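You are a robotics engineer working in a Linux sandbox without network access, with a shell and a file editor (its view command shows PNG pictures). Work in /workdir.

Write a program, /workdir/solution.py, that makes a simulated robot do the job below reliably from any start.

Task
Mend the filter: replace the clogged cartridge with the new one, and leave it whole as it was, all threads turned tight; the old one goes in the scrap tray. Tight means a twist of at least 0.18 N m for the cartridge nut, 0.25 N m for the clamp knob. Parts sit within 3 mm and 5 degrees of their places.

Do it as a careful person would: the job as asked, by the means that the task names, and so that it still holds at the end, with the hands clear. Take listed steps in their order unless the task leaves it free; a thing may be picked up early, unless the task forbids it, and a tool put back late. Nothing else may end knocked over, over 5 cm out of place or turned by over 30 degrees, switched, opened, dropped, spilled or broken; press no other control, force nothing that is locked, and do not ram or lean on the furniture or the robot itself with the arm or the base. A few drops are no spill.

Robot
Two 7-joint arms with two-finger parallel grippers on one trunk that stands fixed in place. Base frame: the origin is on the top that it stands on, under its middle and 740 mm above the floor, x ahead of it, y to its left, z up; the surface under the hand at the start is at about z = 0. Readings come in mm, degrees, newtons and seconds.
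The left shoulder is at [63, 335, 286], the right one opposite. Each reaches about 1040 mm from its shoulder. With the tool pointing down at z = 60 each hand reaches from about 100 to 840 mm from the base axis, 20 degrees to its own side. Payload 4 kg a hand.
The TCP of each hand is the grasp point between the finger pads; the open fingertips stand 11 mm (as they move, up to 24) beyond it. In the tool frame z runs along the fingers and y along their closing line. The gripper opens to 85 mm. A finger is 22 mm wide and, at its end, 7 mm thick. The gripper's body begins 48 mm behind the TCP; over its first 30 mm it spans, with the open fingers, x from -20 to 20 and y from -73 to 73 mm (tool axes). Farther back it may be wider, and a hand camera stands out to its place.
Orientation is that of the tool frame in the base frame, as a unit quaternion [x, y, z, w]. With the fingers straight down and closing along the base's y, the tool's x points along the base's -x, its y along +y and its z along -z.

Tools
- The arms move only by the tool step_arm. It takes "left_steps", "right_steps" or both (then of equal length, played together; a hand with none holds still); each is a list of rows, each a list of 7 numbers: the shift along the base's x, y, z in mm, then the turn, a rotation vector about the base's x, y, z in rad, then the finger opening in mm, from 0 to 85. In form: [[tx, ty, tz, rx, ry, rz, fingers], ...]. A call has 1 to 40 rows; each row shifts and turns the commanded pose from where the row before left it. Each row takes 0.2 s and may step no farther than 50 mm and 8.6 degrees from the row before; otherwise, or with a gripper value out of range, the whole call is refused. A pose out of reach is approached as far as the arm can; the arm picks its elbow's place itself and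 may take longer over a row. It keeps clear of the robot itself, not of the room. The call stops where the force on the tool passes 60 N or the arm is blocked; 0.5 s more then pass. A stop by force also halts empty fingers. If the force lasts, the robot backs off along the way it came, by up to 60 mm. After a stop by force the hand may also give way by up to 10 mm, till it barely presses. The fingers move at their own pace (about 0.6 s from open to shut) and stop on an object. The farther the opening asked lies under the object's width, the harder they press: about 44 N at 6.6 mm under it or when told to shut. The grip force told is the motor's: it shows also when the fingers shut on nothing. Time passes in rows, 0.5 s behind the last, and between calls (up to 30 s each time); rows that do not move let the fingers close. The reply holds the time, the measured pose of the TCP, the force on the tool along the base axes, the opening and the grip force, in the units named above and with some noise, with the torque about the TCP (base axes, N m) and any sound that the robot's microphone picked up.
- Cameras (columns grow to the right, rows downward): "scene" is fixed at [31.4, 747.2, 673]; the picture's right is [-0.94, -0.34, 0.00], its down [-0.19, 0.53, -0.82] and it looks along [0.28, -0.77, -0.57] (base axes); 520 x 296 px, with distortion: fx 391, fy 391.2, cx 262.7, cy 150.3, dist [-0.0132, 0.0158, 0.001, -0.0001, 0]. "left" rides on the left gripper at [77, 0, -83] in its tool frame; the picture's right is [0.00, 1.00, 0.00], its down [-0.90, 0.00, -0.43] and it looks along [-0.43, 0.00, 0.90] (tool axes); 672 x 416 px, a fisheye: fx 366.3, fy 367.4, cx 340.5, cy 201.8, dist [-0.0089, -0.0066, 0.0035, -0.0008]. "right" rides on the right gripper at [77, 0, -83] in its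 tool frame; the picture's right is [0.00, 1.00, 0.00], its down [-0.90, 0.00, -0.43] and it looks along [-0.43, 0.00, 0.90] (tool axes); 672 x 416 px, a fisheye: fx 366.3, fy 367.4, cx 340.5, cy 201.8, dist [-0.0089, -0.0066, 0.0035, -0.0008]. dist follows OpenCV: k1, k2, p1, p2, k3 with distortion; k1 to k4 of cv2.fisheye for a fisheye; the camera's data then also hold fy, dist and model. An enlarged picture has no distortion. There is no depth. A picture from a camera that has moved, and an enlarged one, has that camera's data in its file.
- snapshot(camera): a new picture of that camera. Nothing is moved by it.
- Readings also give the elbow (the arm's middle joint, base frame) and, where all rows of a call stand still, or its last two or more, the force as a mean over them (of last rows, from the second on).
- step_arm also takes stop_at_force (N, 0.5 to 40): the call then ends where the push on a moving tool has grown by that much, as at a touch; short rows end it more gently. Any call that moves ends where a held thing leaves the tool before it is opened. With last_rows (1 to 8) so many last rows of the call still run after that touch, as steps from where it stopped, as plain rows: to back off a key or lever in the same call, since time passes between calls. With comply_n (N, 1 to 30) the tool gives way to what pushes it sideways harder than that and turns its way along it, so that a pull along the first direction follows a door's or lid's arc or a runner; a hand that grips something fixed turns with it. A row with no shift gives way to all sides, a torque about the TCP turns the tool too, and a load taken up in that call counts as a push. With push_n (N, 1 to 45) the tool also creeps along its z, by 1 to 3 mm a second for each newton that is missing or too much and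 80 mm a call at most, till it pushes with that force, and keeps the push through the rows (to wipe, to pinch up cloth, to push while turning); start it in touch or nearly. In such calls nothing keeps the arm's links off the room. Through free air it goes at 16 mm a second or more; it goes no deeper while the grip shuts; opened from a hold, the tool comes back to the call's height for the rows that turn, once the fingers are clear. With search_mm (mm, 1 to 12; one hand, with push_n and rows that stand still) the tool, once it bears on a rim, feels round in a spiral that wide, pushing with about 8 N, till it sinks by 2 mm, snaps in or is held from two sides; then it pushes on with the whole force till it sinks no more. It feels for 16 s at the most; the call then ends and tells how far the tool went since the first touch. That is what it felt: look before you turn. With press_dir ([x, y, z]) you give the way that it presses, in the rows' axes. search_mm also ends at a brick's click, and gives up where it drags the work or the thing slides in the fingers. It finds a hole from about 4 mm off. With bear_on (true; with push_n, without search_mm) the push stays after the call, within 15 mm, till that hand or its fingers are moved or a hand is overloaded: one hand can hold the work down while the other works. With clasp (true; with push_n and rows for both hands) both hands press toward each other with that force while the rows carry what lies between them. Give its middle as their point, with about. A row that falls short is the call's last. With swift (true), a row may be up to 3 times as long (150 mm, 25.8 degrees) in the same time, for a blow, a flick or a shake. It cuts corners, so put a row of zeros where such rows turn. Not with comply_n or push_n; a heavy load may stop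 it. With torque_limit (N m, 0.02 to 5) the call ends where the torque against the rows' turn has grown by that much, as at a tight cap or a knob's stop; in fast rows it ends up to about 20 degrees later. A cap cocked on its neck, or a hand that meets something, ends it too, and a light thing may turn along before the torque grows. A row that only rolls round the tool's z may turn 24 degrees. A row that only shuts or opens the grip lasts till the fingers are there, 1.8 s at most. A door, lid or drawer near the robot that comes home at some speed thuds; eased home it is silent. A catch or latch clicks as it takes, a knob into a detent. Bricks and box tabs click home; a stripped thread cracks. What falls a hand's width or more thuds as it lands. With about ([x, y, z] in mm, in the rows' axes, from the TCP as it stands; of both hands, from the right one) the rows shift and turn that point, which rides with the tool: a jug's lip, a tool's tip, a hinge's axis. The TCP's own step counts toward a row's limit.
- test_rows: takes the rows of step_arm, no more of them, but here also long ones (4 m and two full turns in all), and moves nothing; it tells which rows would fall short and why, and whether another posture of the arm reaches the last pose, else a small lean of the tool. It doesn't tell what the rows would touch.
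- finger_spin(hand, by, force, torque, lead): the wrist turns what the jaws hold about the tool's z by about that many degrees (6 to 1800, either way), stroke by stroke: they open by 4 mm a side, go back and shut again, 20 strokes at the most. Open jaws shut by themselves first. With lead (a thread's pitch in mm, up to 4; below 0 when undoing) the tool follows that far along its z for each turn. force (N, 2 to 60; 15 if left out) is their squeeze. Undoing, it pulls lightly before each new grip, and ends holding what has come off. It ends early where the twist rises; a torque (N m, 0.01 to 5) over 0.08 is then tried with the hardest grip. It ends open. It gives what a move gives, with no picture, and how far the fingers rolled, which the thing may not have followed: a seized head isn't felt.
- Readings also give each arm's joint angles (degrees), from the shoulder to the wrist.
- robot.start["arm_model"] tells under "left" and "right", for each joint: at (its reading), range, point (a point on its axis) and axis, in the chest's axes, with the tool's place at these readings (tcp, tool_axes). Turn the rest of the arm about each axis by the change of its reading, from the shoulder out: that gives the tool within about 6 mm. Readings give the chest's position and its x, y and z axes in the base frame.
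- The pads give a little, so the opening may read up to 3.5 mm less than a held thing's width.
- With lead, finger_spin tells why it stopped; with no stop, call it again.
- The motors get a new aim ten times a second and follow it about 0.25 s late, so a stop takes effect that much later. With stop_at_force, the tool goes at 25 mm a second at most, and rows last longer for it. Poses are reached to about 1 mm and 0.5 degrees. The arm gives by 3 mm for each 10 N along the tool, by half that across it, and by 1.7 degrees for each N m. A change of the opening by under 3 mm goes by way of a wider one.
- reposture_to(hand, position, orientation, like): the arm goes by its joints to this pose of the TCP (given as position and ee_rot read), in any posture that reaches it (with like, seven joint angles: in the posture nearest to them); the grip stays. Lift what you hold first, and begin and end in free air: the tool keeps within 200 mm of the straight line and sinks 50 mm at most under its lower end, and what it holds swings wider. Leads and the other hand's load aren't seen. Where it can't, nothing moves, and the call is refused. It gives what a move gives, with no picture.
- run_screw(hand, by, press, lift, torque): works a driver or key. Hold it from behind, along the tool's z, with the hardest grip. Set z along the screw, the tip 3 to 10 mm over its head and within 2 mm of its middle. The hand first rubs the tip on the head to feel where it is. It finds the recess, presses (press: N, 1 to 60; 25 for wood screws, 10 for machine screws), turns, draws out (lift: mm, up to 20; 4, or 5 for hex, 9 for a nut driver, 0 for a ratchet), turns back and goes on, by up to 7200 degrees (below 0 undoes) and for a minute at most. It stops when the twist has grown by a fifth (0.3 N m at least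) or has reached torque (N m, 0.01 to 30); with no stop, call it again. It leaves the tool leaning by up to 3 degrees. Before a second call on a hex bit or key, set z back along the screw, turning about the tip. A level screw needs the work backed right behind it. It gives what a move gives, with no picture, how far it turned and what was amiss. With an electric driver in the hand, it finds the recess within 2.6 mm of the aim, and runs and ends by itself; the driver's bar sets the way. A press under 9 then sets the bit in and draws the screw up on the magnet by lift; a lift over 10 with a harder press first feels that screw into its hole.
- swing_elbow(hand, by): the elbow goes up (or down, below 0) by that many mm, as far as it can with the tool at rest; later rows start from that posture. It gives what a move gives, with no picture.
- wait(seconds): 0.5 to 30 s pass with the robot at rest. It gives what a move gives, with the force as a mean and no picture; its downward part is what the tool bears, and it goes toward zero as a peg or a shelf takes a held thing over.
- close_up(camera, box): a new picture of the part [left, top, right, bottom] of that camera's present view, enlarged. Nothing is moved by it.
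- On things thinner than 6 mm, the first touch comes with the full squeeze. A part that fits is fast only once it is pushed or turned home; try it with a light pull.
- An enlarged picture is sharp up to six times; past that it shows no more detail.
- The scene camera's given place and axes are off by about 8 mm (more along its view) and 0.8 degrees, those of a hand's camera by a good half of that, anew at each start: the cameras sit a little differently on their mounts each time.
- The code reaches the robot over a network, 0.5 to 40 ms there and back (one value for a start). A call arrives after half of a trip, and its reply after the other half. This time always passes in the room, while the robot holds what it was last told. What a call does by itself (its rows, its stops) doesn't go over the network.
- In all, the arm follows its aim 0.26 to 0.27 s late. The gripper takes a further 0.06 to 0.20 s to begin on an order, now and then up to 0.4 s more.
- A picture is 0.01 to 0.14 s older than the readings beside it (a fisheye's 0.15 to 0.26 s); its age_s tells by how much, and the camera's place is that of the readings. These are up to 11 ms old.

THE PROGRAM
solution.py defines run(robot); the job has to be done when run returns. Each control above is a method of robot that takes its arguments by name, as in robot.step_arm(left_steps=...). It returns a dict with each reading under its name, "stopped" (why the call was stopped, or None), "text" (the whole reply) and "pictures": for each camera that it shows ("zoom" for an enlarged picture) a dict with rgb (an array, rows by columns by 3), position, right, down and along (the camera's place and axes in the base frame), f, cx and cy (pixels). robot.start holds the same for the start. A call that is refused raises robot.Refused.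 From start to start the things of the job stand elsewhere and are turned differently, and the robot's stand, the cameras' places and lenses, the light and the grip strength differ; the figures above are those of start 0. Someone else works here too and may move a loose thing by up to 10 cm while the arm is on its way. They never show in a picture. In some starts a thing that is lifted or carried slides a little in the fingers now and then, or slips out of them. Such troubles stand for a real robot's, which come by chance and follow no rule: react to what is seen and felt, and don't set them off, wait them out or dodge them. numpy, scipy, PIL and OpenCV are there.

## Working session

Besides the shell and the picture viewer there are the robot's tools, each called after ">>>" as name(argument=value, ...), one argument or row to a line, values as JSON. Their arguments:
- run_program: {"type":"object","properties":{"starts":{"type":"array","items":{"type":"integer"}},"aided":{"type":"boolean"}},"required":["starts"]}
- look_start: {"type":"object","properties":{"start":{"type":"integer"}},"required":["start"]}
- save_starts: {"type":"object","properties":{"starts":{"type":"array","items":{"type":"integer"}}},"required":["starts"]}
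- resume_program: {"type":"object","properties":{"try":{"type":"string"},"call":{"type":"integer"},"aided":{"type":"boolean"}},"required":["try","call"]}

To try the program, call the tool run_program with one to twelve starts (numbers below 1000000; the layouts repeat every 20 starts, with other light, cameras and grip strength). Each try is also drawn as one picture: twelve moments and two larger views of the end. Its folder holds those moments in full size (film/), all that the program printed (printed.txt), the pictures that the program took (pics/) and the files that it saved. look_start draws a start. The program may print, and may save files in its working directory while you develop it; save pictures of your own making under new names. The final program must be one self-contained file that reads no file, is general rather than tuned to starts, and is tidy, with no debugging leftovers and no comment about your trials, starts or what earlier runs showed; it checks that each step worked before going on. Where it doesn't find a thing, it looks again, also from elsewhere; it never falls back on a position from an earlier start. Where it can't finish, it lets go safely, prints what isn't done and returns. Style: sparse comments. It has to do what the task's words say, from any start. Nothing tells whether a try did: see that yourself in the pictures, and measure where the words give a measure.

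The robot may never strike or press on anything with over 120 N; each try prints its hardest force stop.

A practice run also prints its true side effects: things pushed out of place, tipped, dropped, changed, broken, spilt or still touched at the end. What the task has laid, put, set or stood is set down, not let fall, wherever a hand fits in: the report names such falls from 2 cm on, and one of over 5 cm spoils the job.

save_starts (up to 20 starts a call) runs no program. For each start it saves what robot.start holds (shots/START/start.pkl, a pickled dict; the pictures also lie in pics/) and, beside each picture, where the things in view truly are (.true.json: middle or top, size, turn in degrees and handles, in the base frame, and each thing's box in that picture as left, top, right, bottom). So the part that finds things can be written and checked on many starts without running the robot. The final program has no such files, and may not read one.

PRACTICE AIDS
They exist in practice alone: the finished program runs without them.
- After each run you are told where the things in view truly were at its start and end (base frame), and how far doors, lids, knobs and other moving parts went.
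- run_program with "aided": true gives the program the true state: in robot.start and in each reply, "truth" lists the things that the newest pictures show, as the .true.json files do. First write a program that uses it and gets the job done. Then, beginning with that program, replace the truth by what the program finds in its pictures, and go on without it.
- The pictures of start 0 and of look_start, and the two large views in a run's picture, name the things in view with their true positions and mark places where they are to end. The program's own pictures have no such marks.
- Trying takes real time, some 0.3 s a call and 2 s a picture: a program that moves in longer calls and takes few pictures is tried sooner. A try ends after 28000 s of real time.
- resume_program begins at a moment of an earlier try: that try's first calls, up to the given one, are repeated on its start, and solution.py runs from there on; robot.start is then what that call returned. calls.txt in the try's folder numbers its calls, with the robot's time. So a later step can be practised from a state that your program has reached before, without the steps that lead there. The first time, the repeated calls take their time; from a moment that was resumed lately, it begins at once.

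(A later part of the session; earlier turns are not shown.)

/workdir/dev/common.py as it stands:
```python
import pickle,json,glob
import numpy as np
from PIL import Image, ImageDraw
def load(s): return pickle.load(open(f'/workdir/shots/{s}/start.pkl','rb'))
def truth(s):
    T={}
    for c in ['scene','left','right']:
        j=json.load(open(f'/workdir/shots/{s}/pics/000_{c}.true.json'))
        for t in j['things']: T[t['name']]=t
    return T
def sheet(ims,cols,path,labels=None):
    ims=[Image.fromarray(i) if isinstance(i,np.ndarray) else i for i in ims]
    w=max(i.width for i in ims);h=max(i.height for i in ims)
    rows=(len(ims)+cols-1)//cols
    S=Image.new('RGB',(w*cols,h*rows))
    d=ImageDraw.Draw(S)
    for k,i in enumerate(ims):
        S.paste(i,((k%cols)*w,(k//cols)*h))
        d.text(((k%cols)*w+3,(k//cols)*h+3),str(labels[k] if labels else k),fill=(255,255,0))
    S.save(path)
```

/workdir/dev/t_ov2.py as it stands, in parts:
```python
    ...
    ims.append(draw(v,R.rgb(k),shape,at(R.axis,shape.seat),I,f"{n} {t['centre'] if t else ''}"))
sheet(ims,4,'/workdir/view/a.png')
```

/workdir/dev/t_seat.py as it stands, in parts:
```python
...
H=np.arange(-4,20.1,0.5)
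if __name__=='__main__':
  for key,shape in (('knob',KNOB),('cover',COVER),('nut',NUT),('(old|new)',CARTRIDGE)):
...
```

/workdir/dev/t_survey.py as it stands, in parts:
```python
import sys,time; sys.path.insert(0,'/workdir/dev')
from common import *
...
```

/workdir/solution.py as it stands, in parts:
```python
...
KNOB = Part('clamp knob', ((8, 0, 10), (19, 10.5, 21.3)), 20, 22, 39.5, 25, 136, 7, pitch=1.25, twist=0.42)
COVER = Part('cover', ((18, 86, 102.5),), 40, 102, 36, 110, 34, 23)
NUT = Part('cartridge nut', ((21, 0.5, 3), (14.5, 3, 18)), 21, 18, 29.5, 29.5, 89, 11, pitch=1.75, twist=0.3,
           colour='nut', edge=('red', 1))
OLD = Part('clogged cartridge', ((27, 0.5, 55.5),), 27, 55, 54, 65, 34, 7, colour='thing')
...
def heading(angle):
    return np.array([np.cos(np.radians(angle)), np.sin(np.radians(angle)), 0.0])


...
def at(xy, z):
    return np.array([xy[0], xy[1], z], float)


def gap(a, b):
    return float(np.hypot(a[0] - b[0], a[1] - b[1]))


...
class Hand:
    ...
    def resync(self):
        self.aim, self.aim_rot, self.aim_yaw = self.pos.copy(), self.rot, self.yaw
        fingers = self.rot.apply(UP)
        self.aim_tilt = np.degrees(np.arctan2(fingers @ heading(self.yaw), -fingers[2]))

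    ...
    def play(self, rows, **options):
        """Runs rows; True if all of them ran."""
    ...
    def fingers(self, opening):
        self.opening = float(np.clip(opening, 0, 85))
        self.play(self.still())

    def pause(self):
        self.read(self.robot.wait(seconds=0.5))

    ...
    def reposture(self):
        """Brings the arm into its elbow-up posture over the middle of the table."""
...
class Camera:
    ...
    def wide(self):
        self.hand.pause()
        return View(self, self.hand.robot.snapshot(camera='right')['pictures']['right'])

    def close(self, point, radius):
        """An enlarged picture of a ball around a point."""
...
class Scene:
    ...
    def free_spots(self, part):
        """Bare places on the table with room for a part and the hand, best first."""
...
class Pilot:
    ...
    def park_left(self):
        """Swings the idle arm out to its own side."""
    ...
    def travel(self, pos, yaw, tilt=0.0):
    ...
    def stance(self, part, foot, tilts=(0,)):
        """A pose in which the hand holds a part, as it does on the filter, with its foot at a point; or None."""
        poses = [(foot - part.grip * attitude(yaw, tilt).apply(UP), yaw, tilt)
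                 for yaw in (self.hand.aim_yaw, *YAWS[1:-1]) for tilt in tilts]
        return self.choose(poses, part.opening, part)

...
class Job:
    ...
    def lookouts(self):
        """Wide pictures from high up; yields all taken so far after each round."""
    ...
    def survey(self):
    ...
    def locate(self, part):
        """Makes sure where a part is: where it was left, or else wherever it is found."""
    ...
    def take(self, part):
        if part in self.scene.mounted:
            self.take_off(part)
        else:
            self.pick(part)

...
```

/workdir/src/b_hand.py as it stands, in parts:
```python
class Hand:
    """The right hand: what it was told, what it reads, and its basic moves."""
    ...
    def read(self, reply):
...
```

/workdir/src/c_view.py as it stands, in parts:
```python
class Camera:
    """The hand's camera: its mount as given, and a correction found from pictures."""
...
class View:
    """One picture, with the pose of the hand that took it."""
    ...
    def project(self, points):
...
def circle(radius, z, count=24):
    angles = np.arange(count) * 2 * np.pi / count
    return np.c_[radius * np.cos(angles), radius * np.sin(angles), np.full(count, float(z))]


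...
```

>>> run_program(
  starts=[12,2,5,7],
  aided=true,
)

```text
start 12: the program ran to its end; ended at 709 s after 476 calls; force stops 0; side effects: none; picture: runs/014_start12/film.png
truly, at the start (base frame, mm): new cartridge middle [352.0, -135.0, 28.0], turned 134.0 degrees; filter cover middle [285.0, 50.0, 85.0], turned -90.0 degrees; cartridge nut middle [285.0, 50.0, 98.0], turned -90.0 degrees; clamp knob middle [285.0, 50.0, 147.0], turned -90.0 degrees; clogged cartridge middle [285.0, 50.0, 62.0], turned -90.0 degrees; scrap top [345.0, -273.0, 4.0], turned -91.0 degrees; leaflet middle [576.0, 14.0, 133.0], turned -80.0 degrees; scrap tray middle [345.0, -273.0, 20.0], turned -91.0 degrees
truly, at the end (base frame, mm): new cartridge middle [285.0, 50.0, 62.0], turned 134.0 degrees; filter cover middle [285.0, 50.0, 85.0], turned -90.0 degrees; cartridge nut middle [285.0, 50.0, 98.0], turned 106.0 degrees; clamp knob middle [285.0, 50.0, 147.0], turned -132.0 degrees; clogged cartridge middle [347.0, -277.0, 32.0], turned -90.0 degrees; scrap top [345.0, -273.0, 4.0], turned -91.0 degrees; leaflet middle [576.0, 14.0, 133.0], turned -80.0 degrees
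The filter is mended.
t 708.7 cpu 12

start 2: the program ran to its end; ended at 868 s after 617 calls; force stops 0; side effects: none; picture: runs/014_start2/film.png
truly, at the start (base frame, mm): new cartridge middle [30.0, 162.0, 28.0], turned 155.0 degrees; filter cover middle [235.0, 150.0, 85.0], turned -90.0 degrees; cartridge nut middle [235.0, 150.0, 98.0], turned -90.0 degrees; clamp knob middle [235.0, 150.0, 147.0], turned -90.0 degrees; clogged cartridge middle [235.0, 150.0, 62.0], turned -90.0 degrees; scrap top [361.0, -148.0, 4.0], turned -95.0 degrees; leaflet middle [503.0, 176.0, 133.0], turned -100.0 degrees; scrap tray middle [361.0, -148.0, 20.0], turned -95.0 degrees
truly, at the end (base frame, mm): new cartridge middle [-63.0, 148.0, 28.0], turned 158.0 degrees; filter cover middle [489.0, -296.0, 51.0], turned -92.0 degrees; cartridge nut middle [159.0, 19.0, 9.0], turned -141.0 degrees; clamp knob middle [235.0, -9.0, 11.0], turned -32.0 degrees; clogged cartridge middle [360.0, -145.0, 32.0], turned -90.0 degrees; scrap top [361.0, -148.0, 4.0], turned -95.0 degrees; scrap tray middle [361.0, -148.0, 20.0], turned -95.0 degrees; leaflet middle [503.0, 176.0, 133.0], turned -100.0 degrees
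new cartridge: it is no longer where it was
new cartridge: it is nowhere to be seen
new cartridge: it is nowhere to be seen
new cartridge: it is nowhere to be seen
new cartridge: it is nowhere to be seen
new cartridge: it is nowhere to be seen
new cartridge: it is nowhere to be seen
Stopped: the new cartridge keeps giving trouble. Not done: fit the new cartridge, fit the cartridge nut, fit the cover, fit the clamp knob
t 868.0 cpu 61

start 5: the program ran to its end; ended at 1215 s after 917 calls; force stops 0; side effects: none; picture: runs/014_start5/film.png
truly, at the start (base frame, mm): new cartridge middle [226.0, 83.0, 28.0], turned -81.0 degrees; filter cover middle [135.0, 200.0, 85.0], turned -90.0 degrees; cartridge nut middle [135.0, 200.0, 98.0], turned -90.0 degrees; clamp knob middle [135.0, 200.0, 147.0], turned -90.0 degrees; clogged cartridge middle [135.0, 200.0, 62.0], turned -90.0 degrees; scrap top [104.0, -152.0, 4.0], turned -105.0 degrees; leaflet middle [462.0, 90.0, 133.0], turned -97.0 degrees; scrap tray middle [104.0, -152.0, 20.0], turned -105.0 degrees
truly, at the end (base frame, mm): new cartridge middle [135.0, 201.0, 62.0], turned -92.0 degrees; filter cover middle [446.0, -192.0, 40.0], turned -116.0 degrees; cartridge nut middle [135.0, 200.0, 98.0], turned 160.0 degrees; clamp knob middle [221.0, -26.0, 11.0], turned 34.0 degrees; clogged cartridge middle [106.0, -129.0, 32.0], turned -80.0 degrees; scrap top [104.0, -152.0, 4.0], turned -105.0 degrees; leaflet middle [462.0, 90.0, 133.0], turned -97.0 degrees; scrap tray middle [104.0, -152.0, 20.0], turned -105.0 degrees
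cover: it slipped out of the fingers
cover: it is nowhere to be seen
cover: it is nowhere to be seen
cover: it is nowhere to be seen
cover: it is nowhere to be seen
cover: it is nowhere to be seen
cover: it is nowhere to be seen
Stopped: the cover keeps giving trouble. Not done: fit the cover, fit the clamp knob
t 1214.5 cpu 86

start 7: the program ran to its end; ended at 793 s after 514 calls; force stops 0; side effects: none; picture: runs/014_start7/film.png
truly, at the start (base frame, mm): new cartridge middle [280.0, 67.0, 28.0], turned 162.0 degrees; filter cover middle [285.0, 250.0, 85.0], turned -90.0 degrees; cartridge nut middle [285.0, 250.0, 98.0], turned -90.0 degrees; clamp knob middle [285.0, 250.0, 147.0], turned -90.0 degrees; clogged cartridge middle [285.0, 250.0, 62.0], turned -90.0 degrees; scrap top [363.0, -80.0, 4.0], turned -64.0 degrees; leaflet middle [594.0, 339.0, 133.0], turned -104.0 degrees; scrap tray middle [363.0, -80.0, 20.0], turned -64.0 degrees
truly, at the end (base frame, mm): new cartridge middle [284.0, 251.0, 62.0], turned 162.0 degrees; filter cover middle [285.0, 250.0, 85.0], turned -90.0 degrees; cartridge nut middle [285.0, 250.0, 98.0], turned 107.0 degrees; clamp knob middle [285.0, 250.0, 147.0], turned -156.0 degrees; clogged cartridge middle [362.0, -82.0, 32.0], turned -90.0 degrees; scrap top [363.0, -80.0, 4.0], turned -64.0 degrees; scrap tray middle [363.0, -80.0, 20.0], turned -64.0 degrees
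The filter is mended.
t 793.4 cpu 12
```

```bash
cd /workdir && grep -n "^  [>#!]" runs/014_start2/log.txt | sed -n '/fit new/,$p' | head -50 | cut -c1-230; echo; grep -B14 -A3 "thud" runs/014_start5/log.txt | cut -c1-230; for s in 12 7; do grep -h "height_on_filter.*=\|# fit_part.*" runs/014_start$s/log.txt | grep -A0 -B2 height_on | sed 's/(v v)//' | cut -c1-120; done
```

```text
273:  > fit new cartridge
274:  > locate new cartridge
275:  > inspect new cartridge [ 38. 166.   0.]
278:  # choose (([ 38. 166.  65.] -45.0 0) ([ = ([ 38. 166.  65.] -150.0 0.0)
284:  > measure new cartridge [ 38. 166.   0.] 22
287:  # fit_part new cartridge (v) [ 38. 166.   = ([ 29.75 161.69  -0.  ] 1.0)
288:  # measure new cartridge [ 38. 166.   0.] = [ 29.75 161.69  -0.  ]
290:  # choose (([ 29.75 161.69  65.  ] -150. = ([ 29.75 161.69  65.  ] -150.0 0.0)
292:  > measure new cartridge [ 29.75 161.69  -0.  ] 22
295:  # fit_part new cartridge (v) [ 29.75 161. = ([ 29.76 161.66  -0.  ] 1.0)
296:  # measure new cartridge [ 29.75 161.69   = [ 29.76 161.66  -0.  ]
297:  # inspect new cartridge [ 38. 166.   0.] = True
298:  > pick new cartridge
301:  > measure new cartridge [ 29.76 161.66  -0.  ] 10
304:  # fit_part new cartridge (v) [ 29.76 161. = ([ 19.78 169.54   0.  ] 0.0)
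305:  # measure new cartridge [ 29.76 161.66   = None
306:  ! pick it is no longer where it was
307:  ! fit it is no longer where it was
308:  > let_go 
311:  > fit new cartridge
312:  > locate new cartridge
313:  > inspect new cartridge [ 29.76 161.66  -0.  ]
315:  # choose (([ 29.76 161.66  65.  ] -150. = ([ 29.76 161.66  65.  ] -150.0 0.0)
317:  > measure new cartridge [ 29.76 161.66  -0.  ] 22
320:  # fit_part new cartridge (v) [ 29.76 161. = ([ 14.97 146.94   0.  ] 0.0)
321:  # measure new cartridge [ 29.76 161.66   = None
322:  # inspect new cartridge [ 29.76 161.66   = False
339:  # spot_part new cartridge (v v v v) = ((0.74 [ 362. -146.    0.]) (0.39 [164.  22.   0.]) (0.35 [  80. -308.    0.]) (0.3 [ 80. 304.   0.]) (0.27 [392.   4.   0.]) (0.26 [260. 184.   0.]) (0.26 [524. -32.   0.]) (0.26 [260. 
341:  > inspect new cartridge [  80. -308.    0.]
342:  # inspect new cartridge [  80. -308.     = False
344:  > inspect new cartridge [ 80. 304.   0.]
345:  # inspect new cartridge [ 80. 304.   0.] = False
347:  > inspect new cartridge [392.   4.   0.]
348:  # inspect new cartridge [392.   4.   0.] = False
363:  # spot_part new cartridge (v v v v v v v v = ((0.74 [ 362. -146.    0.]) (0.51 [164.  22.   0.]) (0.34 [  80. -308.    0.]) (0.31 [ 80. 304.   0.]) (0.27 [-46. 136.   0.]) (0.27 [530. -32.   0.]) (0.26 [260. 184.   0.]) (0.2
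365:  > inspect new cartridge [-46. 136.   0.]
366:  # inspect new cartridge [-46. 136.   0.] = False
368:  > inspect new cartridge [530. -32.   0.]
369:  # inspect new cartridge [530. -32.   0.] = False
371:  > inspect new cartridge [260. 184.   0.]
372:  # inspect new cartridge [260. 184.   0.] = False
387:  # spot_part new cartridge (v v v v v v v v = ((0.76 [ 362. -146.    0.]) (0.51 [-46. 142.   0.]) (0.51 [164.  22.   0.]) (0.41 [  80. -308.    0.]) (0.4 [ 80. 310.   0.]) (0.27 [260. 100.   0.]) (0.27 [530. -32.   0.]) (0.26
389:  > inspect new cartridge [260. 100.   0.]
390:  # inspect new cartridge [260. 100.   0.] = False
392:  > inspect new cartridge [212. 184.   0.]
393:  # inspect new cartridge [212. 184.   0.] = False
395:  > inspect new cartridge [38. -8.  0.]
396:  # inspect new cartridge [38. -8.  0.] = False
397:  ! locate it is nowhere to be seen
398:  ! fit it is nowhere to be seen

531 step_a 8 708.8 p [445.5, -265.2, 110.1] yaw 71.0 F [0.3, -0.5, 0.8] T 0.0 w 63.9 gf 0.1
  > measure cover [ 447.7  -265.31   -0.  ] 10
532 wait 0 709.8 p [445.7, -265.1, 110.4] yaw 71.0 F [-0.23, 0.07, -0.14] T 0.01 w 63.9 gf 0.0
533 close_up 20 measure cover [([448.0, -265.0, 51.0], 0)]
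  # fit_part cover (v) [ 447.7  -265.31     = ([ 447.83 -265.2     0.  ] 1.0)
  # measure cover [ 447.7  -265.31   -0.   = [ 447.83 -265.2     0.  ]
534 step_a 2 710.9 p [445.6, -265.2, 110.3] yaw 71.0 F [-0.2, 0.4, 0.8] T -0.02 w 63.9 gf 0.1
535 step_a 2 711.9 p [447.5, -266.4, 110.1] yaw 71.0 F [0.5, -0.2, 0.2] T -0.01 w 63.9 gf 0.0
536 step_a 2 712.8 p [448.0, -265.3, 110.5] yaw 71.0 F [-0.3, 0.8, 0.2] T 0.0 w 63.9 gf 0.0
537 step_a 1 714.5 p [448.0, -265.3, 110.5] yaw 71.0 F [-0.03, -0.19, 0.3] T 0.05 w 35.2 gf 38.5
538 step_a 4 715.8 p [446.5, -265.4, 150.1] yaw 71.0 F [-0.6, -0.1, -1.5] T 0.02 w 35.2 gf 38.8
  > put_on cover
539 test_rows every row is in reach
540 step_a 9 718.2 p [447.5, -264.0, 401.9] yaw 71.0 F [1.0, -0.4, -2.4] T 0.0 w 35.2 gf 38.0
541 step_a 19 720.6 p [313.3, -66.5, 397.8] yaw 71.2 F [-1.6, 1.9, -1.4] T 0.02 w 0.0 gf 30.1 heard: thud stopped in row 10 (right hand): the held thing left the tool; the commanded pose is now the measured one
  ! put_on it slipped out of the fingers
  ! fit it slipped out of the fingers
  > let_go 
  # fit_part new cartridge  [284.89  5 = ([284.54  50.2   34.67] 0.73)
  # fit_part new cartridge  [284.89  5 = ([284.54  50.2   34.69] 0.73)
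  # height_on_filter new cartridge = 0.67
--
  # fit_part cartridge nut  [284.89  5 = ([285.03  50.18  90.62] 0.92)
  # fit_part cartridge nut  [284.89  5 = ([285.03  50.18  90.62] 0.92)
  # height_on_filter cartridge nut = 1.62
--
  # fit_part cover  [284.89  50.04  34 = ([285.26  50.29  34.37] 0.97)
  # fit_part cover  [284.89  50.04  42 = ([285.26  50.29  34.38] 0.97)
  # height_on_filter cover = 0.37
--
  # fit_part clamp knob  [284.89  50.0 = ([284.55  50.11 135.5 ] 0.95)
  # fit_part clamp knob  [284.89  50.0 = ([284.54  50.1  135.5 ] 0.95)
  # height_on_filter clamp knob = 0
  # fit_part new cartridge  [284.79 25 = ([284.4  250.53  34.64] 0.76)
  # fit_part new cartridge  [284.79 25 = ([284.4  250.53  34.65] 0.76)
  # height_on_filter new cartridge = 0.64
--
  # fit_part cartridge nut  [284.79 25 = ([285.02 250.08  90.1 ] 0.92)
  # fit_part cartridge nut  [284.79 25 = ([285.02 250.08  90.1 ] 0.92)
  # height_on_filter cartridge nut = 1.1
--
  # fit_part cover  [284.79 250.07  34 = ([284.9  249.96  34.41] 0.97)
  # fit_part cover  [284.79 250.07  42 = ([284.9  249.96  34.42] 0.97)
  # height_on_filter cover = 0.41
--
  # fit_part clamp knob  [284.79 250.0 = ([284.86 249.93 135.43] 0.91)
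  # fit_part clamp knob  [284.79 250.0 = ([285.02 249.82 147.66] 0.44)
  # height_on_filter clamp knob = 0
```

```bash
cd /workdir && cat > dev/ds.py <<'EOF'
import sys,time; sys.path.insert(0,'/workdir/dev')
from common import *
for f in sorted(glob.glob('/workdir/src/[a-f]_*.py')): exec(open(f).read())
NAMES={'knob':'clamp knob','cover':'filter cover','nut':'cartridge nut','clogged':'clogged cartridge','old':'clogged cartridge','new':'new cartridge'}
class Fake: pass
class Run:
    def __init__(s,name):
        P=pickle.load(open(f'/workdir/runs/{name}/data.pkl','rb')); s.D=P['data']; s.name=name; s.start=P['start']
        r=Fake(); r.start=P['start']; s.h=Hand(r); s.cam=Camera(s.h); s.cam.fix=s.D[-1]['fix']; s.axis=s.D[-1]['axis']
    def rgb(s,k): return cv2.imdecode(s.D[k]['pic']['rgb'],1)
    def view(s,k):
        d=s.D[k]; s.h.pos=np.array(d['p'],float); s.h.rot=Rot.from_quat(d['q']); s.h.width=d['w']
        return View(s.cam,dict(d['pic'],rgb=s.rgb(k)))
    def true(s,k,name=None):
        d=s.D[k]; n=NAMES[name or next(w for w in d['tag'].split(' ') if w in NAMES)]
        return next((t for t in d['truth'] or [] if t['name']==n),None)
    def find(s,pat):
        import re
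        if pat[0]=='#': return list(eval('np.r_['+pat[1:]+']'))
        return [k for k,d in enumerate(s.D) if re.search(pat,d['tag'])]
if __name__=='__main__':
    ims=[];labs=[]; w=int(sys.argv[4])
    for name in sys.argv[1].split(','):
        R=Run(name)
        for k in R.find(sys.argv[2]):
            im=Image.fromarray(R.rgb(k)); im.thumbnail((w,int(w*float(sys.argv[5]) if len(sys.argv)>5 else w)),Image.LANCZOS); ims.append(im); labs.append(f"{name[9:]}:{k} {R.D[k]['tag']}")
    sheet(ims,int(sys.argv[3]),'/workdir/view/a.png',labs)
EOF
grep -n "snapshot\|close_up" runs/014_start2/log.txt | sed -n '10,32p' | cut -c1-120;  grep -n "snapshot\|close_up" runs/014_start5/log.txt | sed -n '20,48p' | cut -c1-120
```

```text
266:217 close_up 9 measure clogged cartridge [([360.0, -145.0, 32.0], 0)]
271:219 close_up 10 lies_in_tray clogged cartridge [([360.0, -145.0, 32.0], 0)]
286:228 close_up 11 measure new cartridge [([30.0, 162.0, 28.0], 0)]
294:232 close_up 12 measure new cartridge [([30.0, 162.0, 28.0], 0)]
303:236 close_up 13 measure new cartridge [([-63.0, 148.0, 28.0], 0)]
319:242 close_up 14 measure new cartridge [([-63.0, 148.0, 28.0], 0)]
329:249 snapshot 15 locate new cartridge [([-63.0, 148.0, 28.0], 0)]
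332:252 snapshot 16 locate new cartridge [([-63.0, 148.0, 28.0], 0)]
335:255 snapshot 17 locate new cartridge [([-63.0, 148.0, 28.0], 0)]
338:258 snapshot 18 locate new cartridge [([-63.0, 148.0, 28.0], 0)]
353:266 snapshot 19 locate new cartridge [([-63.0, 148.0, 28.0], 0)]
356:269 snapshot 20 locate new cartridge [([-63.0, 148.0, 28.0], 0)]
359:272 snapshot 21 locate new cartridge [([-63.0, 148.0, 28.0], 0)]
362:275 snapshot 22 locate new cartridge [([-63.0, 148.0, 28.0], 0)]
377:283 snapshot 23 locate new cartridge [([-63.0, 148.0, 28.0], 0)]
380:286 snapshot 24 locate new cartridge [([-63.0, 148.0, 28.0], 0)]
383:289 snapshot 25 locate new cartridge [([-63.0, 148.0, 28.0], 0)]
386:292 snapshot 26 locate new cartridge [([-63.0, 148.0, 28.0], 0)]
408:301 close_up 27 height_on_filter new cartridge [([-63.0, 148.0, 28.0], 0)]
411:304 close_up 28 height_on_filter new cartridge [([-63.0, 148.0, 28.0], 0)]
421:311 snapshot 29 locate new cartridge [([-63.0, 148.0, 28.0], 0)]
424:314 snapshot 30 locate new cartridge [([-63.0, 148.0, 28.0], 0)]
427:317 snapshot 31 locate new cartridge [([-63.0, 148.0, 28.0], 0)]
636:529 close_up 19 measure cover [([448.0, -265.0, 51.0], 0)]
645:533 close_up 20 measure cover [([448.0, -265.0, 51.0], 0)]
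668:547 close_up 21 height_on_filter cover [([446.0, -192.0, 40.0], 90)]
671:550 close_up 22 height_on_filter cover [([446.0, -192.0, 40.0], 90)]
681:557 snapshot 23 locate cover [([446.0, -192.0, 40.0], 90)]
684:560 snapshot 24 locate cover [([446.0, -192.0, 40.0], 90)]
687:563 snapshot 25 locate cover [([446.0, -192.0, 40.0], 90)]
690:566 snapshot 26 locate cover [([446.0, -192.0, 40.0], 90)]
696:571 snapshot 27 locate cover [([446.0, -192.0, 40.0], 90)]
699:574 snapshot 28 locate cover [([446.0, -192.0, 40.0], 90)]
702:577 snapshot 29 locate cover [([446.0, -192.0, 40.0], 90)]
705:580 snapshot 30 locate cover [([446.0, -192.0, 40.0], 90)]
714:586 snapshot 31 locate cover [([446.0, -192.0, 40.0], 90)]
717:589 snapshot 32 locate cover [([446.0, -192.0, 40.0], 90)]
720:592 snapshot 33 locate cover [([446.0, -192.0, 40.0], 90)]
723:595 snapshot 34 locate cover [([446.0, -192.0, 40.0], 90)]
737:602 close_up 35 height_on_filter cover [([446.0, -192.0, 40.0], 90)]
740:605 close_up 36 height_on_filter cover [([446.0, -192.0, 40.0], 90)]
750:612 snapshot 37 locate cover [([446.0, -192.0, 40.0], 90)]
753:615 snapshot 38 locate cover [([446.0, -192.0, 40.0], 90)]
756:618 snapshot 39 locate cover [([446.0, -192.0, 40.0], 90)]
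759:621 snapshot 40 locate cover [([446.0, -192.0, 40.0], 90)]
765:626 snapshot 41 locate cover [([446.0, -192.0, 40.0], 90)]
768:629 snapshot 42 locate cover [([446.0, -192.0, 40.0], 90)]
771:632 snapshot 43 locate cover [([446.0, -192.0, 40.0], 90)]
774:635 snapshot 44 locate cover [([446.0, -192.0, 40.0], 90)]
787:644 close_up 45 measure cover [([446.0, -192.0, 40.0], 90)]
796:650 snapshot 46 locate cover [([446.0, -192.0, 40.0], 90)]
799:653 snapshot 47 locate cover [([446.0, -192.0, 40.0], 90)]
```

```bash
cd /workdir && python - <<'EOF'
import sys; sys.path.insert(0,'dev')
from ds import *
ims=[]
R=Run('014_start2')
for k in (15,18,20,22,24,26): ims.append(R.rgb(k))
R=Run('014_start5')
for k in (23,24,27): ims.append(R.rgb(k))
sheet(ims,3,'view/a.png')
EOF
```

```text
(no output)
```

View /workdir/view/a.png

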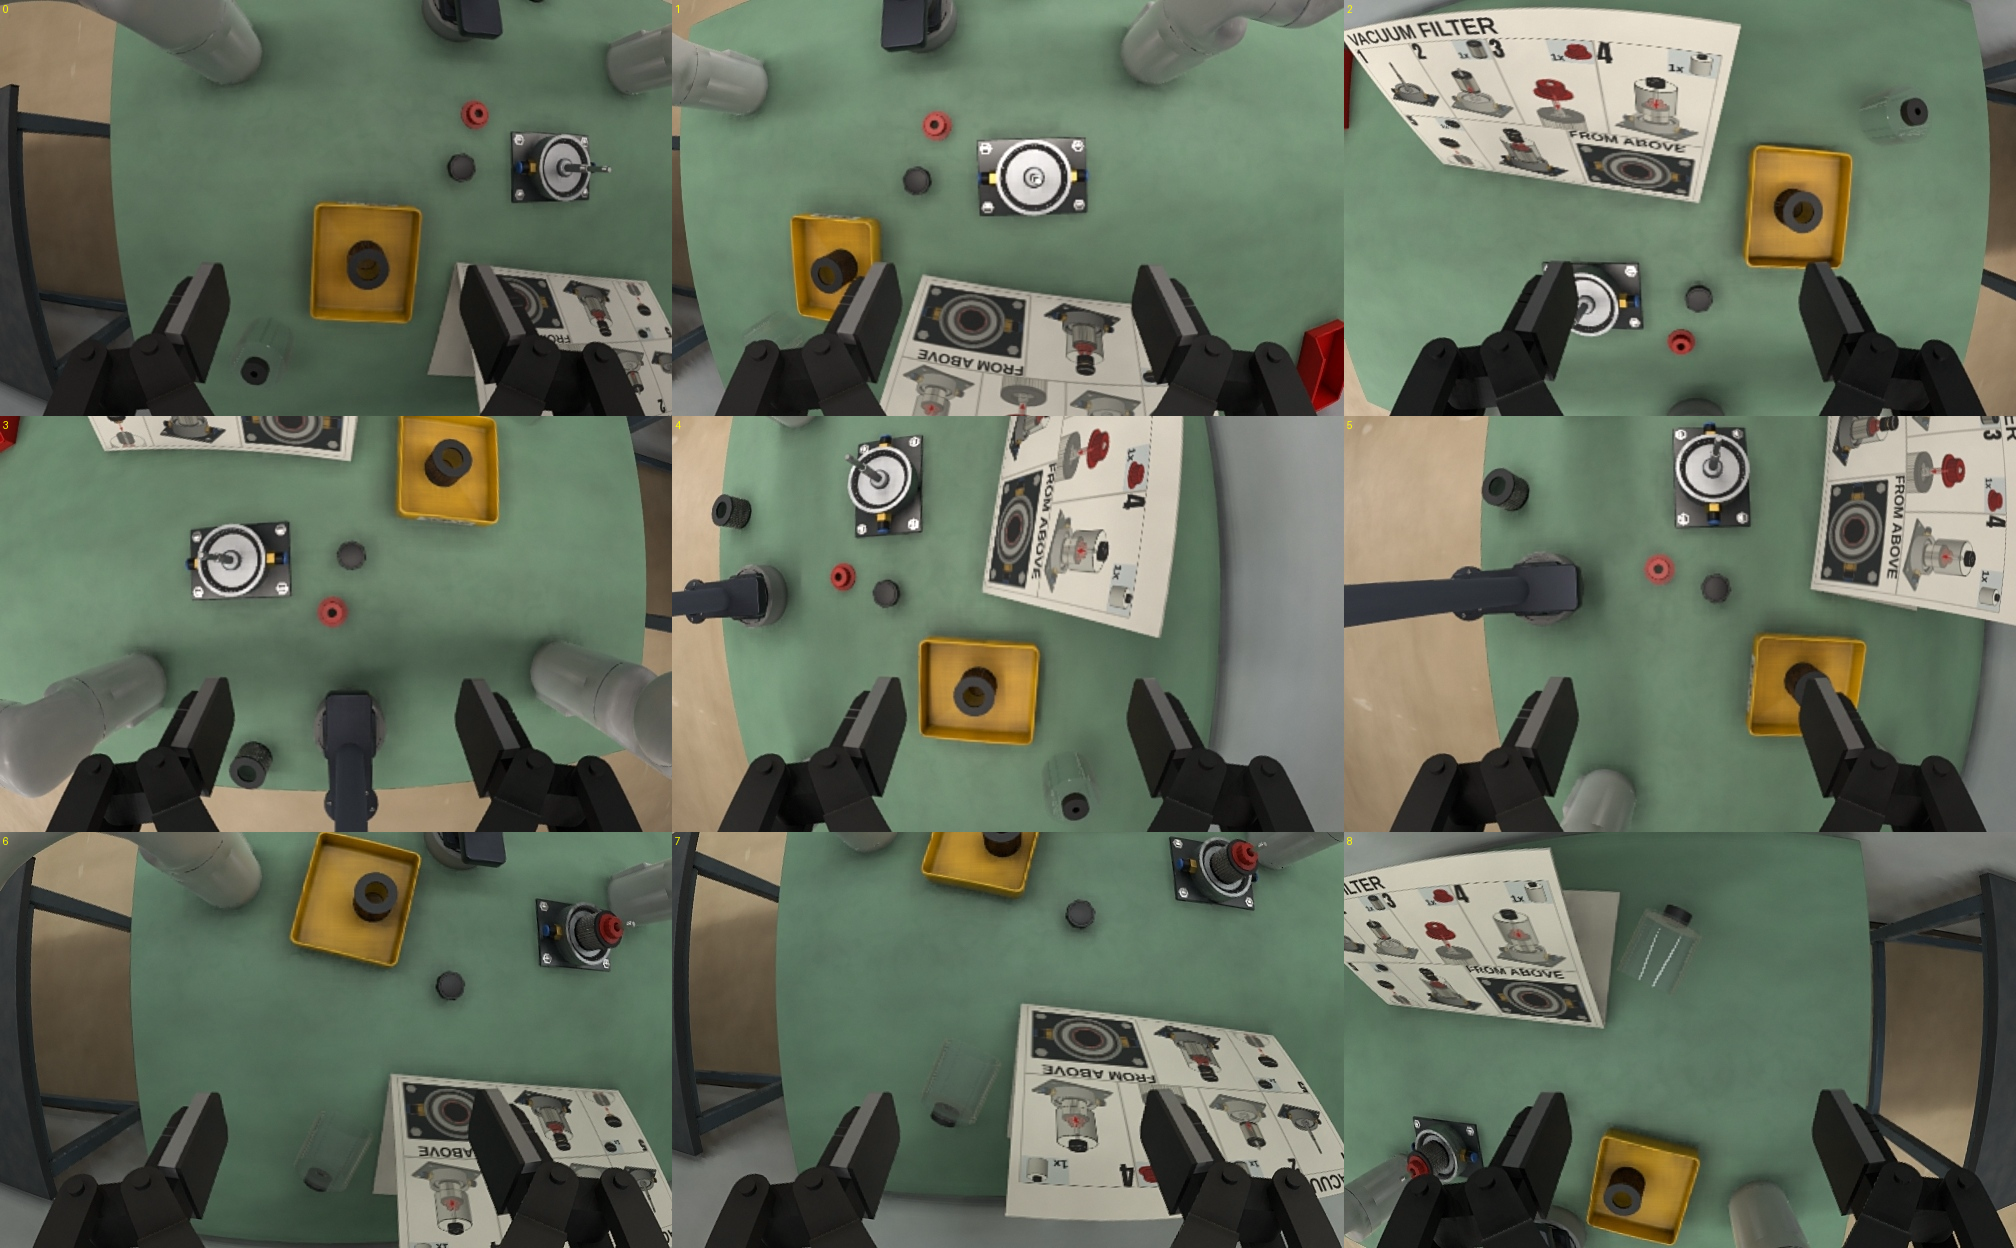

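```bash
cd /workdir && python - <<'EOF'
import sys; sys.path.insert(0,'dev')
from ds import *
ims=[]
def cyl(v,im,a,b,r,col):
    a,b=np.array(a,float),np.array(b,float)
    for t in np.linspace(0,1,40):
        p=a+(b-a)*t; n=np.cross(b-a,p-v.eye); n/=np.linalg.norm(n)
        for s in (-1,1):
            if (p-v.eye)@v.axes[2]>0: cv2.circle(im,tuple(np.round(v.project(p+s*r*n)).astype(int)),1,col,-1)
R=Run('014_start2')
for k in (15,22,24,26):
    im=R.rgb(k).copy(); v=R.view(k)
    for z in (0,50,100):
        for p in v.project(circle(50,z,24)): cv2.circle(im,tuple(np.round(p).astype(int)),1,(255,255-z*2,0),-1)
    ims.append(im)
for s in (0,2,7,12): ims.append(np.array(Image.open(f'shots/{s}/pics/000_scene.png').convert('RGB')))
sheet(ims,4,'view/a.png')
for s in (0,2,7,12): print(load(s)['pictures']['scene']['position'],load(s)['chest position'])
EOF
```

```text
[ 31.4 747.2 673. ] [-0.1, -0.1, 285.7]
[-324.5 -510.6  797.8] [0.0, -0.1, 285.8]
[-223.3 -149.8  894.7] [-0.2, -0.1, 286.0]
[-154.3  381.2  711.2] [-0.0, -0.1, 285.7]
```

View /workdir/view/a.png

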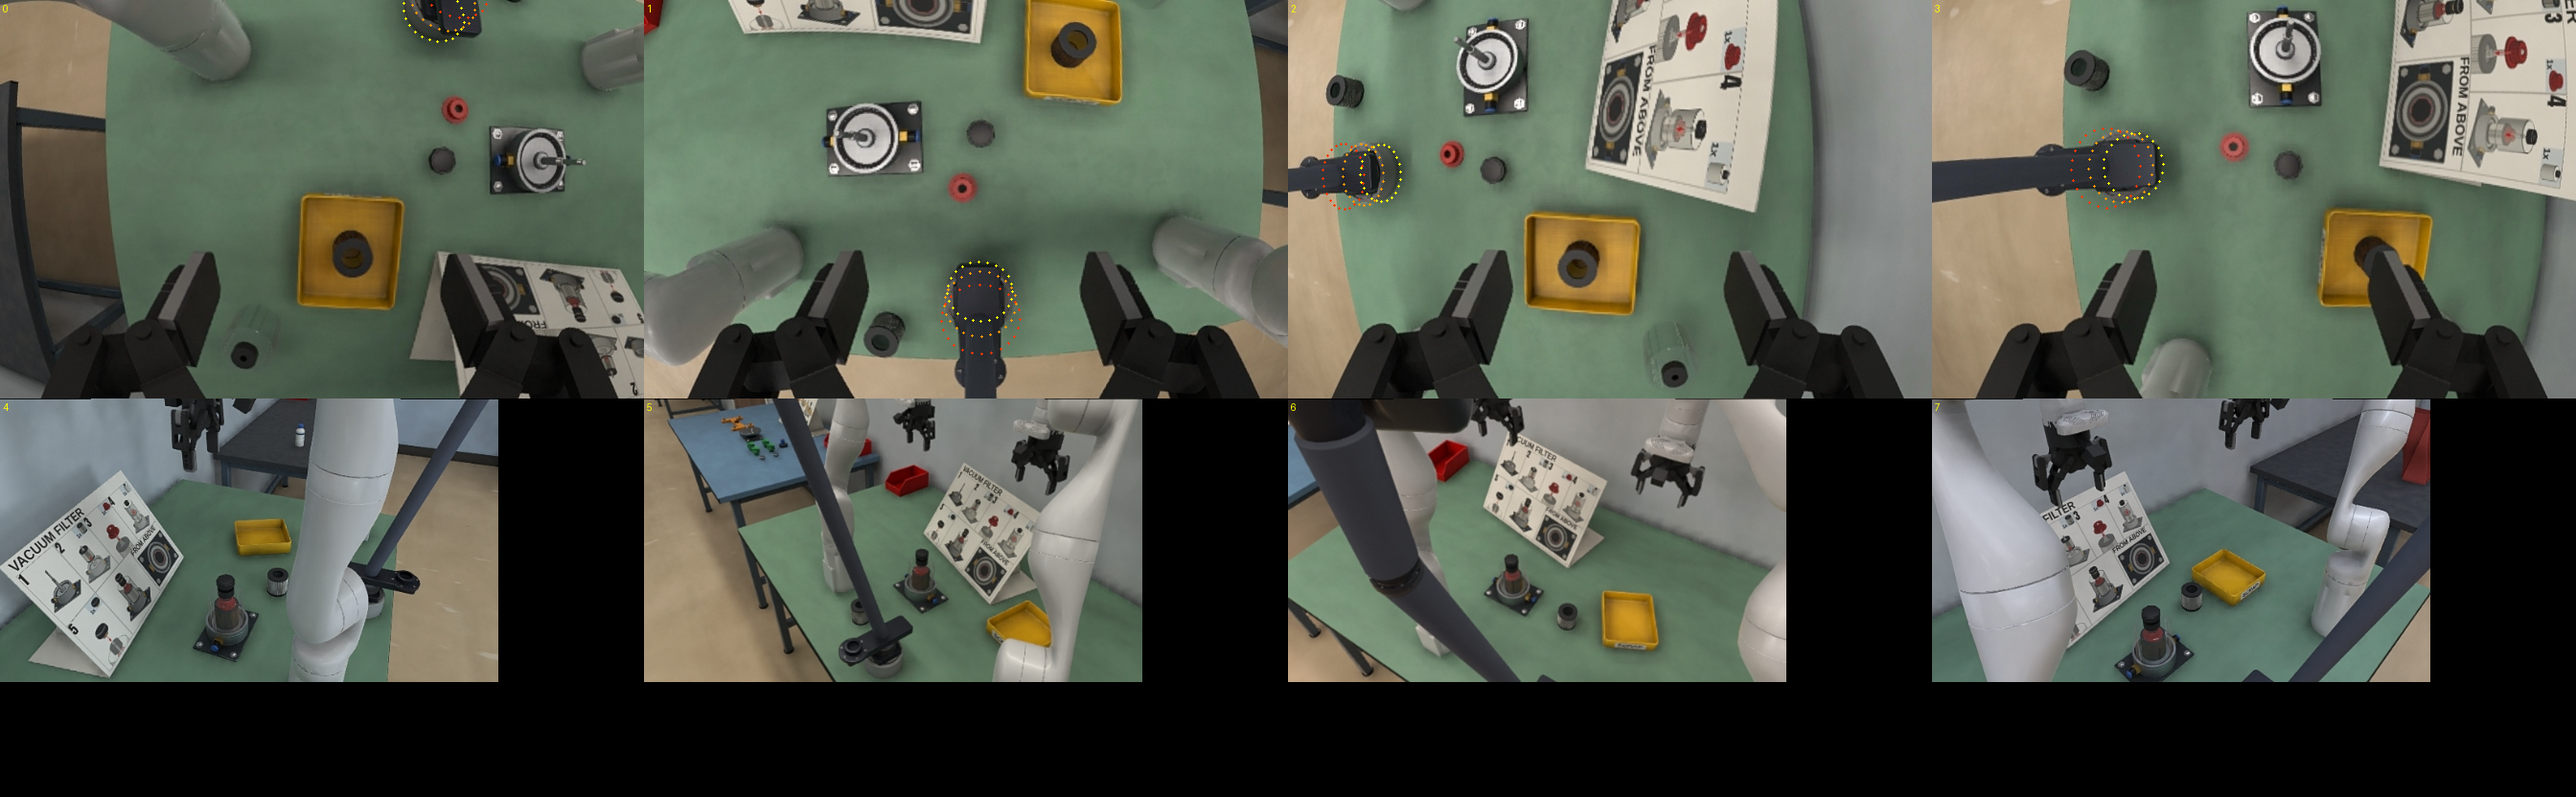

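```bash
cd /workdir && python - <<'EOF'
import sys; sys.path.insert(0,'dev')
from common import *
def hit(s,u,v):
    c=load(s)['pictures']['scene']; r=np.array(c['along'])+np.array(c['right'])*(u-c['cx'])/c['f']+np.array(c['down'])*(v-c['cy'])/c['f']; p=np.array(c['position']); return (p-r*p[1]/r[1]).round()
print([hit(0,*p) for p in ((391,182),(497,2),(432,190),(372,176))])
print([hit(2,*p) for p in ((250,240),(146,2),(218,266),(272,232))])
EOF
cat > dev/x_drop.py <<'EOF'


def experiment(robot):
    import random
    job = Job(robot); hand, scene, pilot = job.hand, job.scene, job.pilot
    rng = np.random.default_rng(int(abs(robot.start['right_position'][1]) * 10))
    pilot.park_left(); hand.reposture(); job.survey()
    def drop(part, height, speed):
        spots = scene.free_spots(COVER)
        spot = spots[int(rng.integers(0, min(len(spots), 25)))]
        pose = pilot.stance(part, spot)
        way = heading(rng.uniform(0, 360))
        pilot.travel(at(spot - way * speed * 0.5, height + part.grip), pose[1])
        rows = [[*map(float, way * speed * 0.2), 0.0, 0.0, 0.0, 0.0 if k < 1 else part.width + 8.0] for k in range(5)]
        hand.held = None; hand.opening = part.width + 8
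        hand.play(rows); hand.resync(); hand.pause(); hand.pause()
        robot.stack.append('drop ' + part.name); job.camera.wide(); robot.stack.pop()
        t = robot.T[NAMES[part.name]]
        print(part.name, height, speed, 'tilt', t['tilt'], 'z', t['centre'][2], 'off', round(gap(t['centre'], spot)))
        scene.loose[part] = at(t['centre'], 0)
        return t['tilt'] < 3
    def photos(part):
        xy = scene.loose[part]; robot.stack.append('rest ' + part.name)
        hand.fingers(85)
        for yaw in (-30, -180):
            try:
                pilot.travel(at(xy, 200), yaw); job.camera.close(at(xy, 25), part.height / 2 + 50)
            except Trouble: pass
        robot.stack.pop()
    for part in (KNOB, COVER, NUT, OLD):
        job.locate(part); job.take(part)
        for k in range(4):
            if not drop(part, int(rng.choice([60, 166, 166])), int(rng.choice([0, 75, 150]))):
                photos(part); break
            if k < 3:
                job.locate(part); job.take(part)
    robot.stack.append('lookout'); next(job.lookouts())
EOF
cat src/[a-f]_*.py dev/hooks.py dev/x_drop.py > solution.py && python -c "import solution"
```

```text
[array([-10.,   0., 110.]), array([-103.,    0.,  511.]), array([-97.,   0., 111.]), array([ 34.,   0., 115.])]
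[array([ -5.,   0., 141.]), array([-152.,   -0.,  670.]), array([-88.,   0., 112.]), array([ 56.,   0., 130.])]
```

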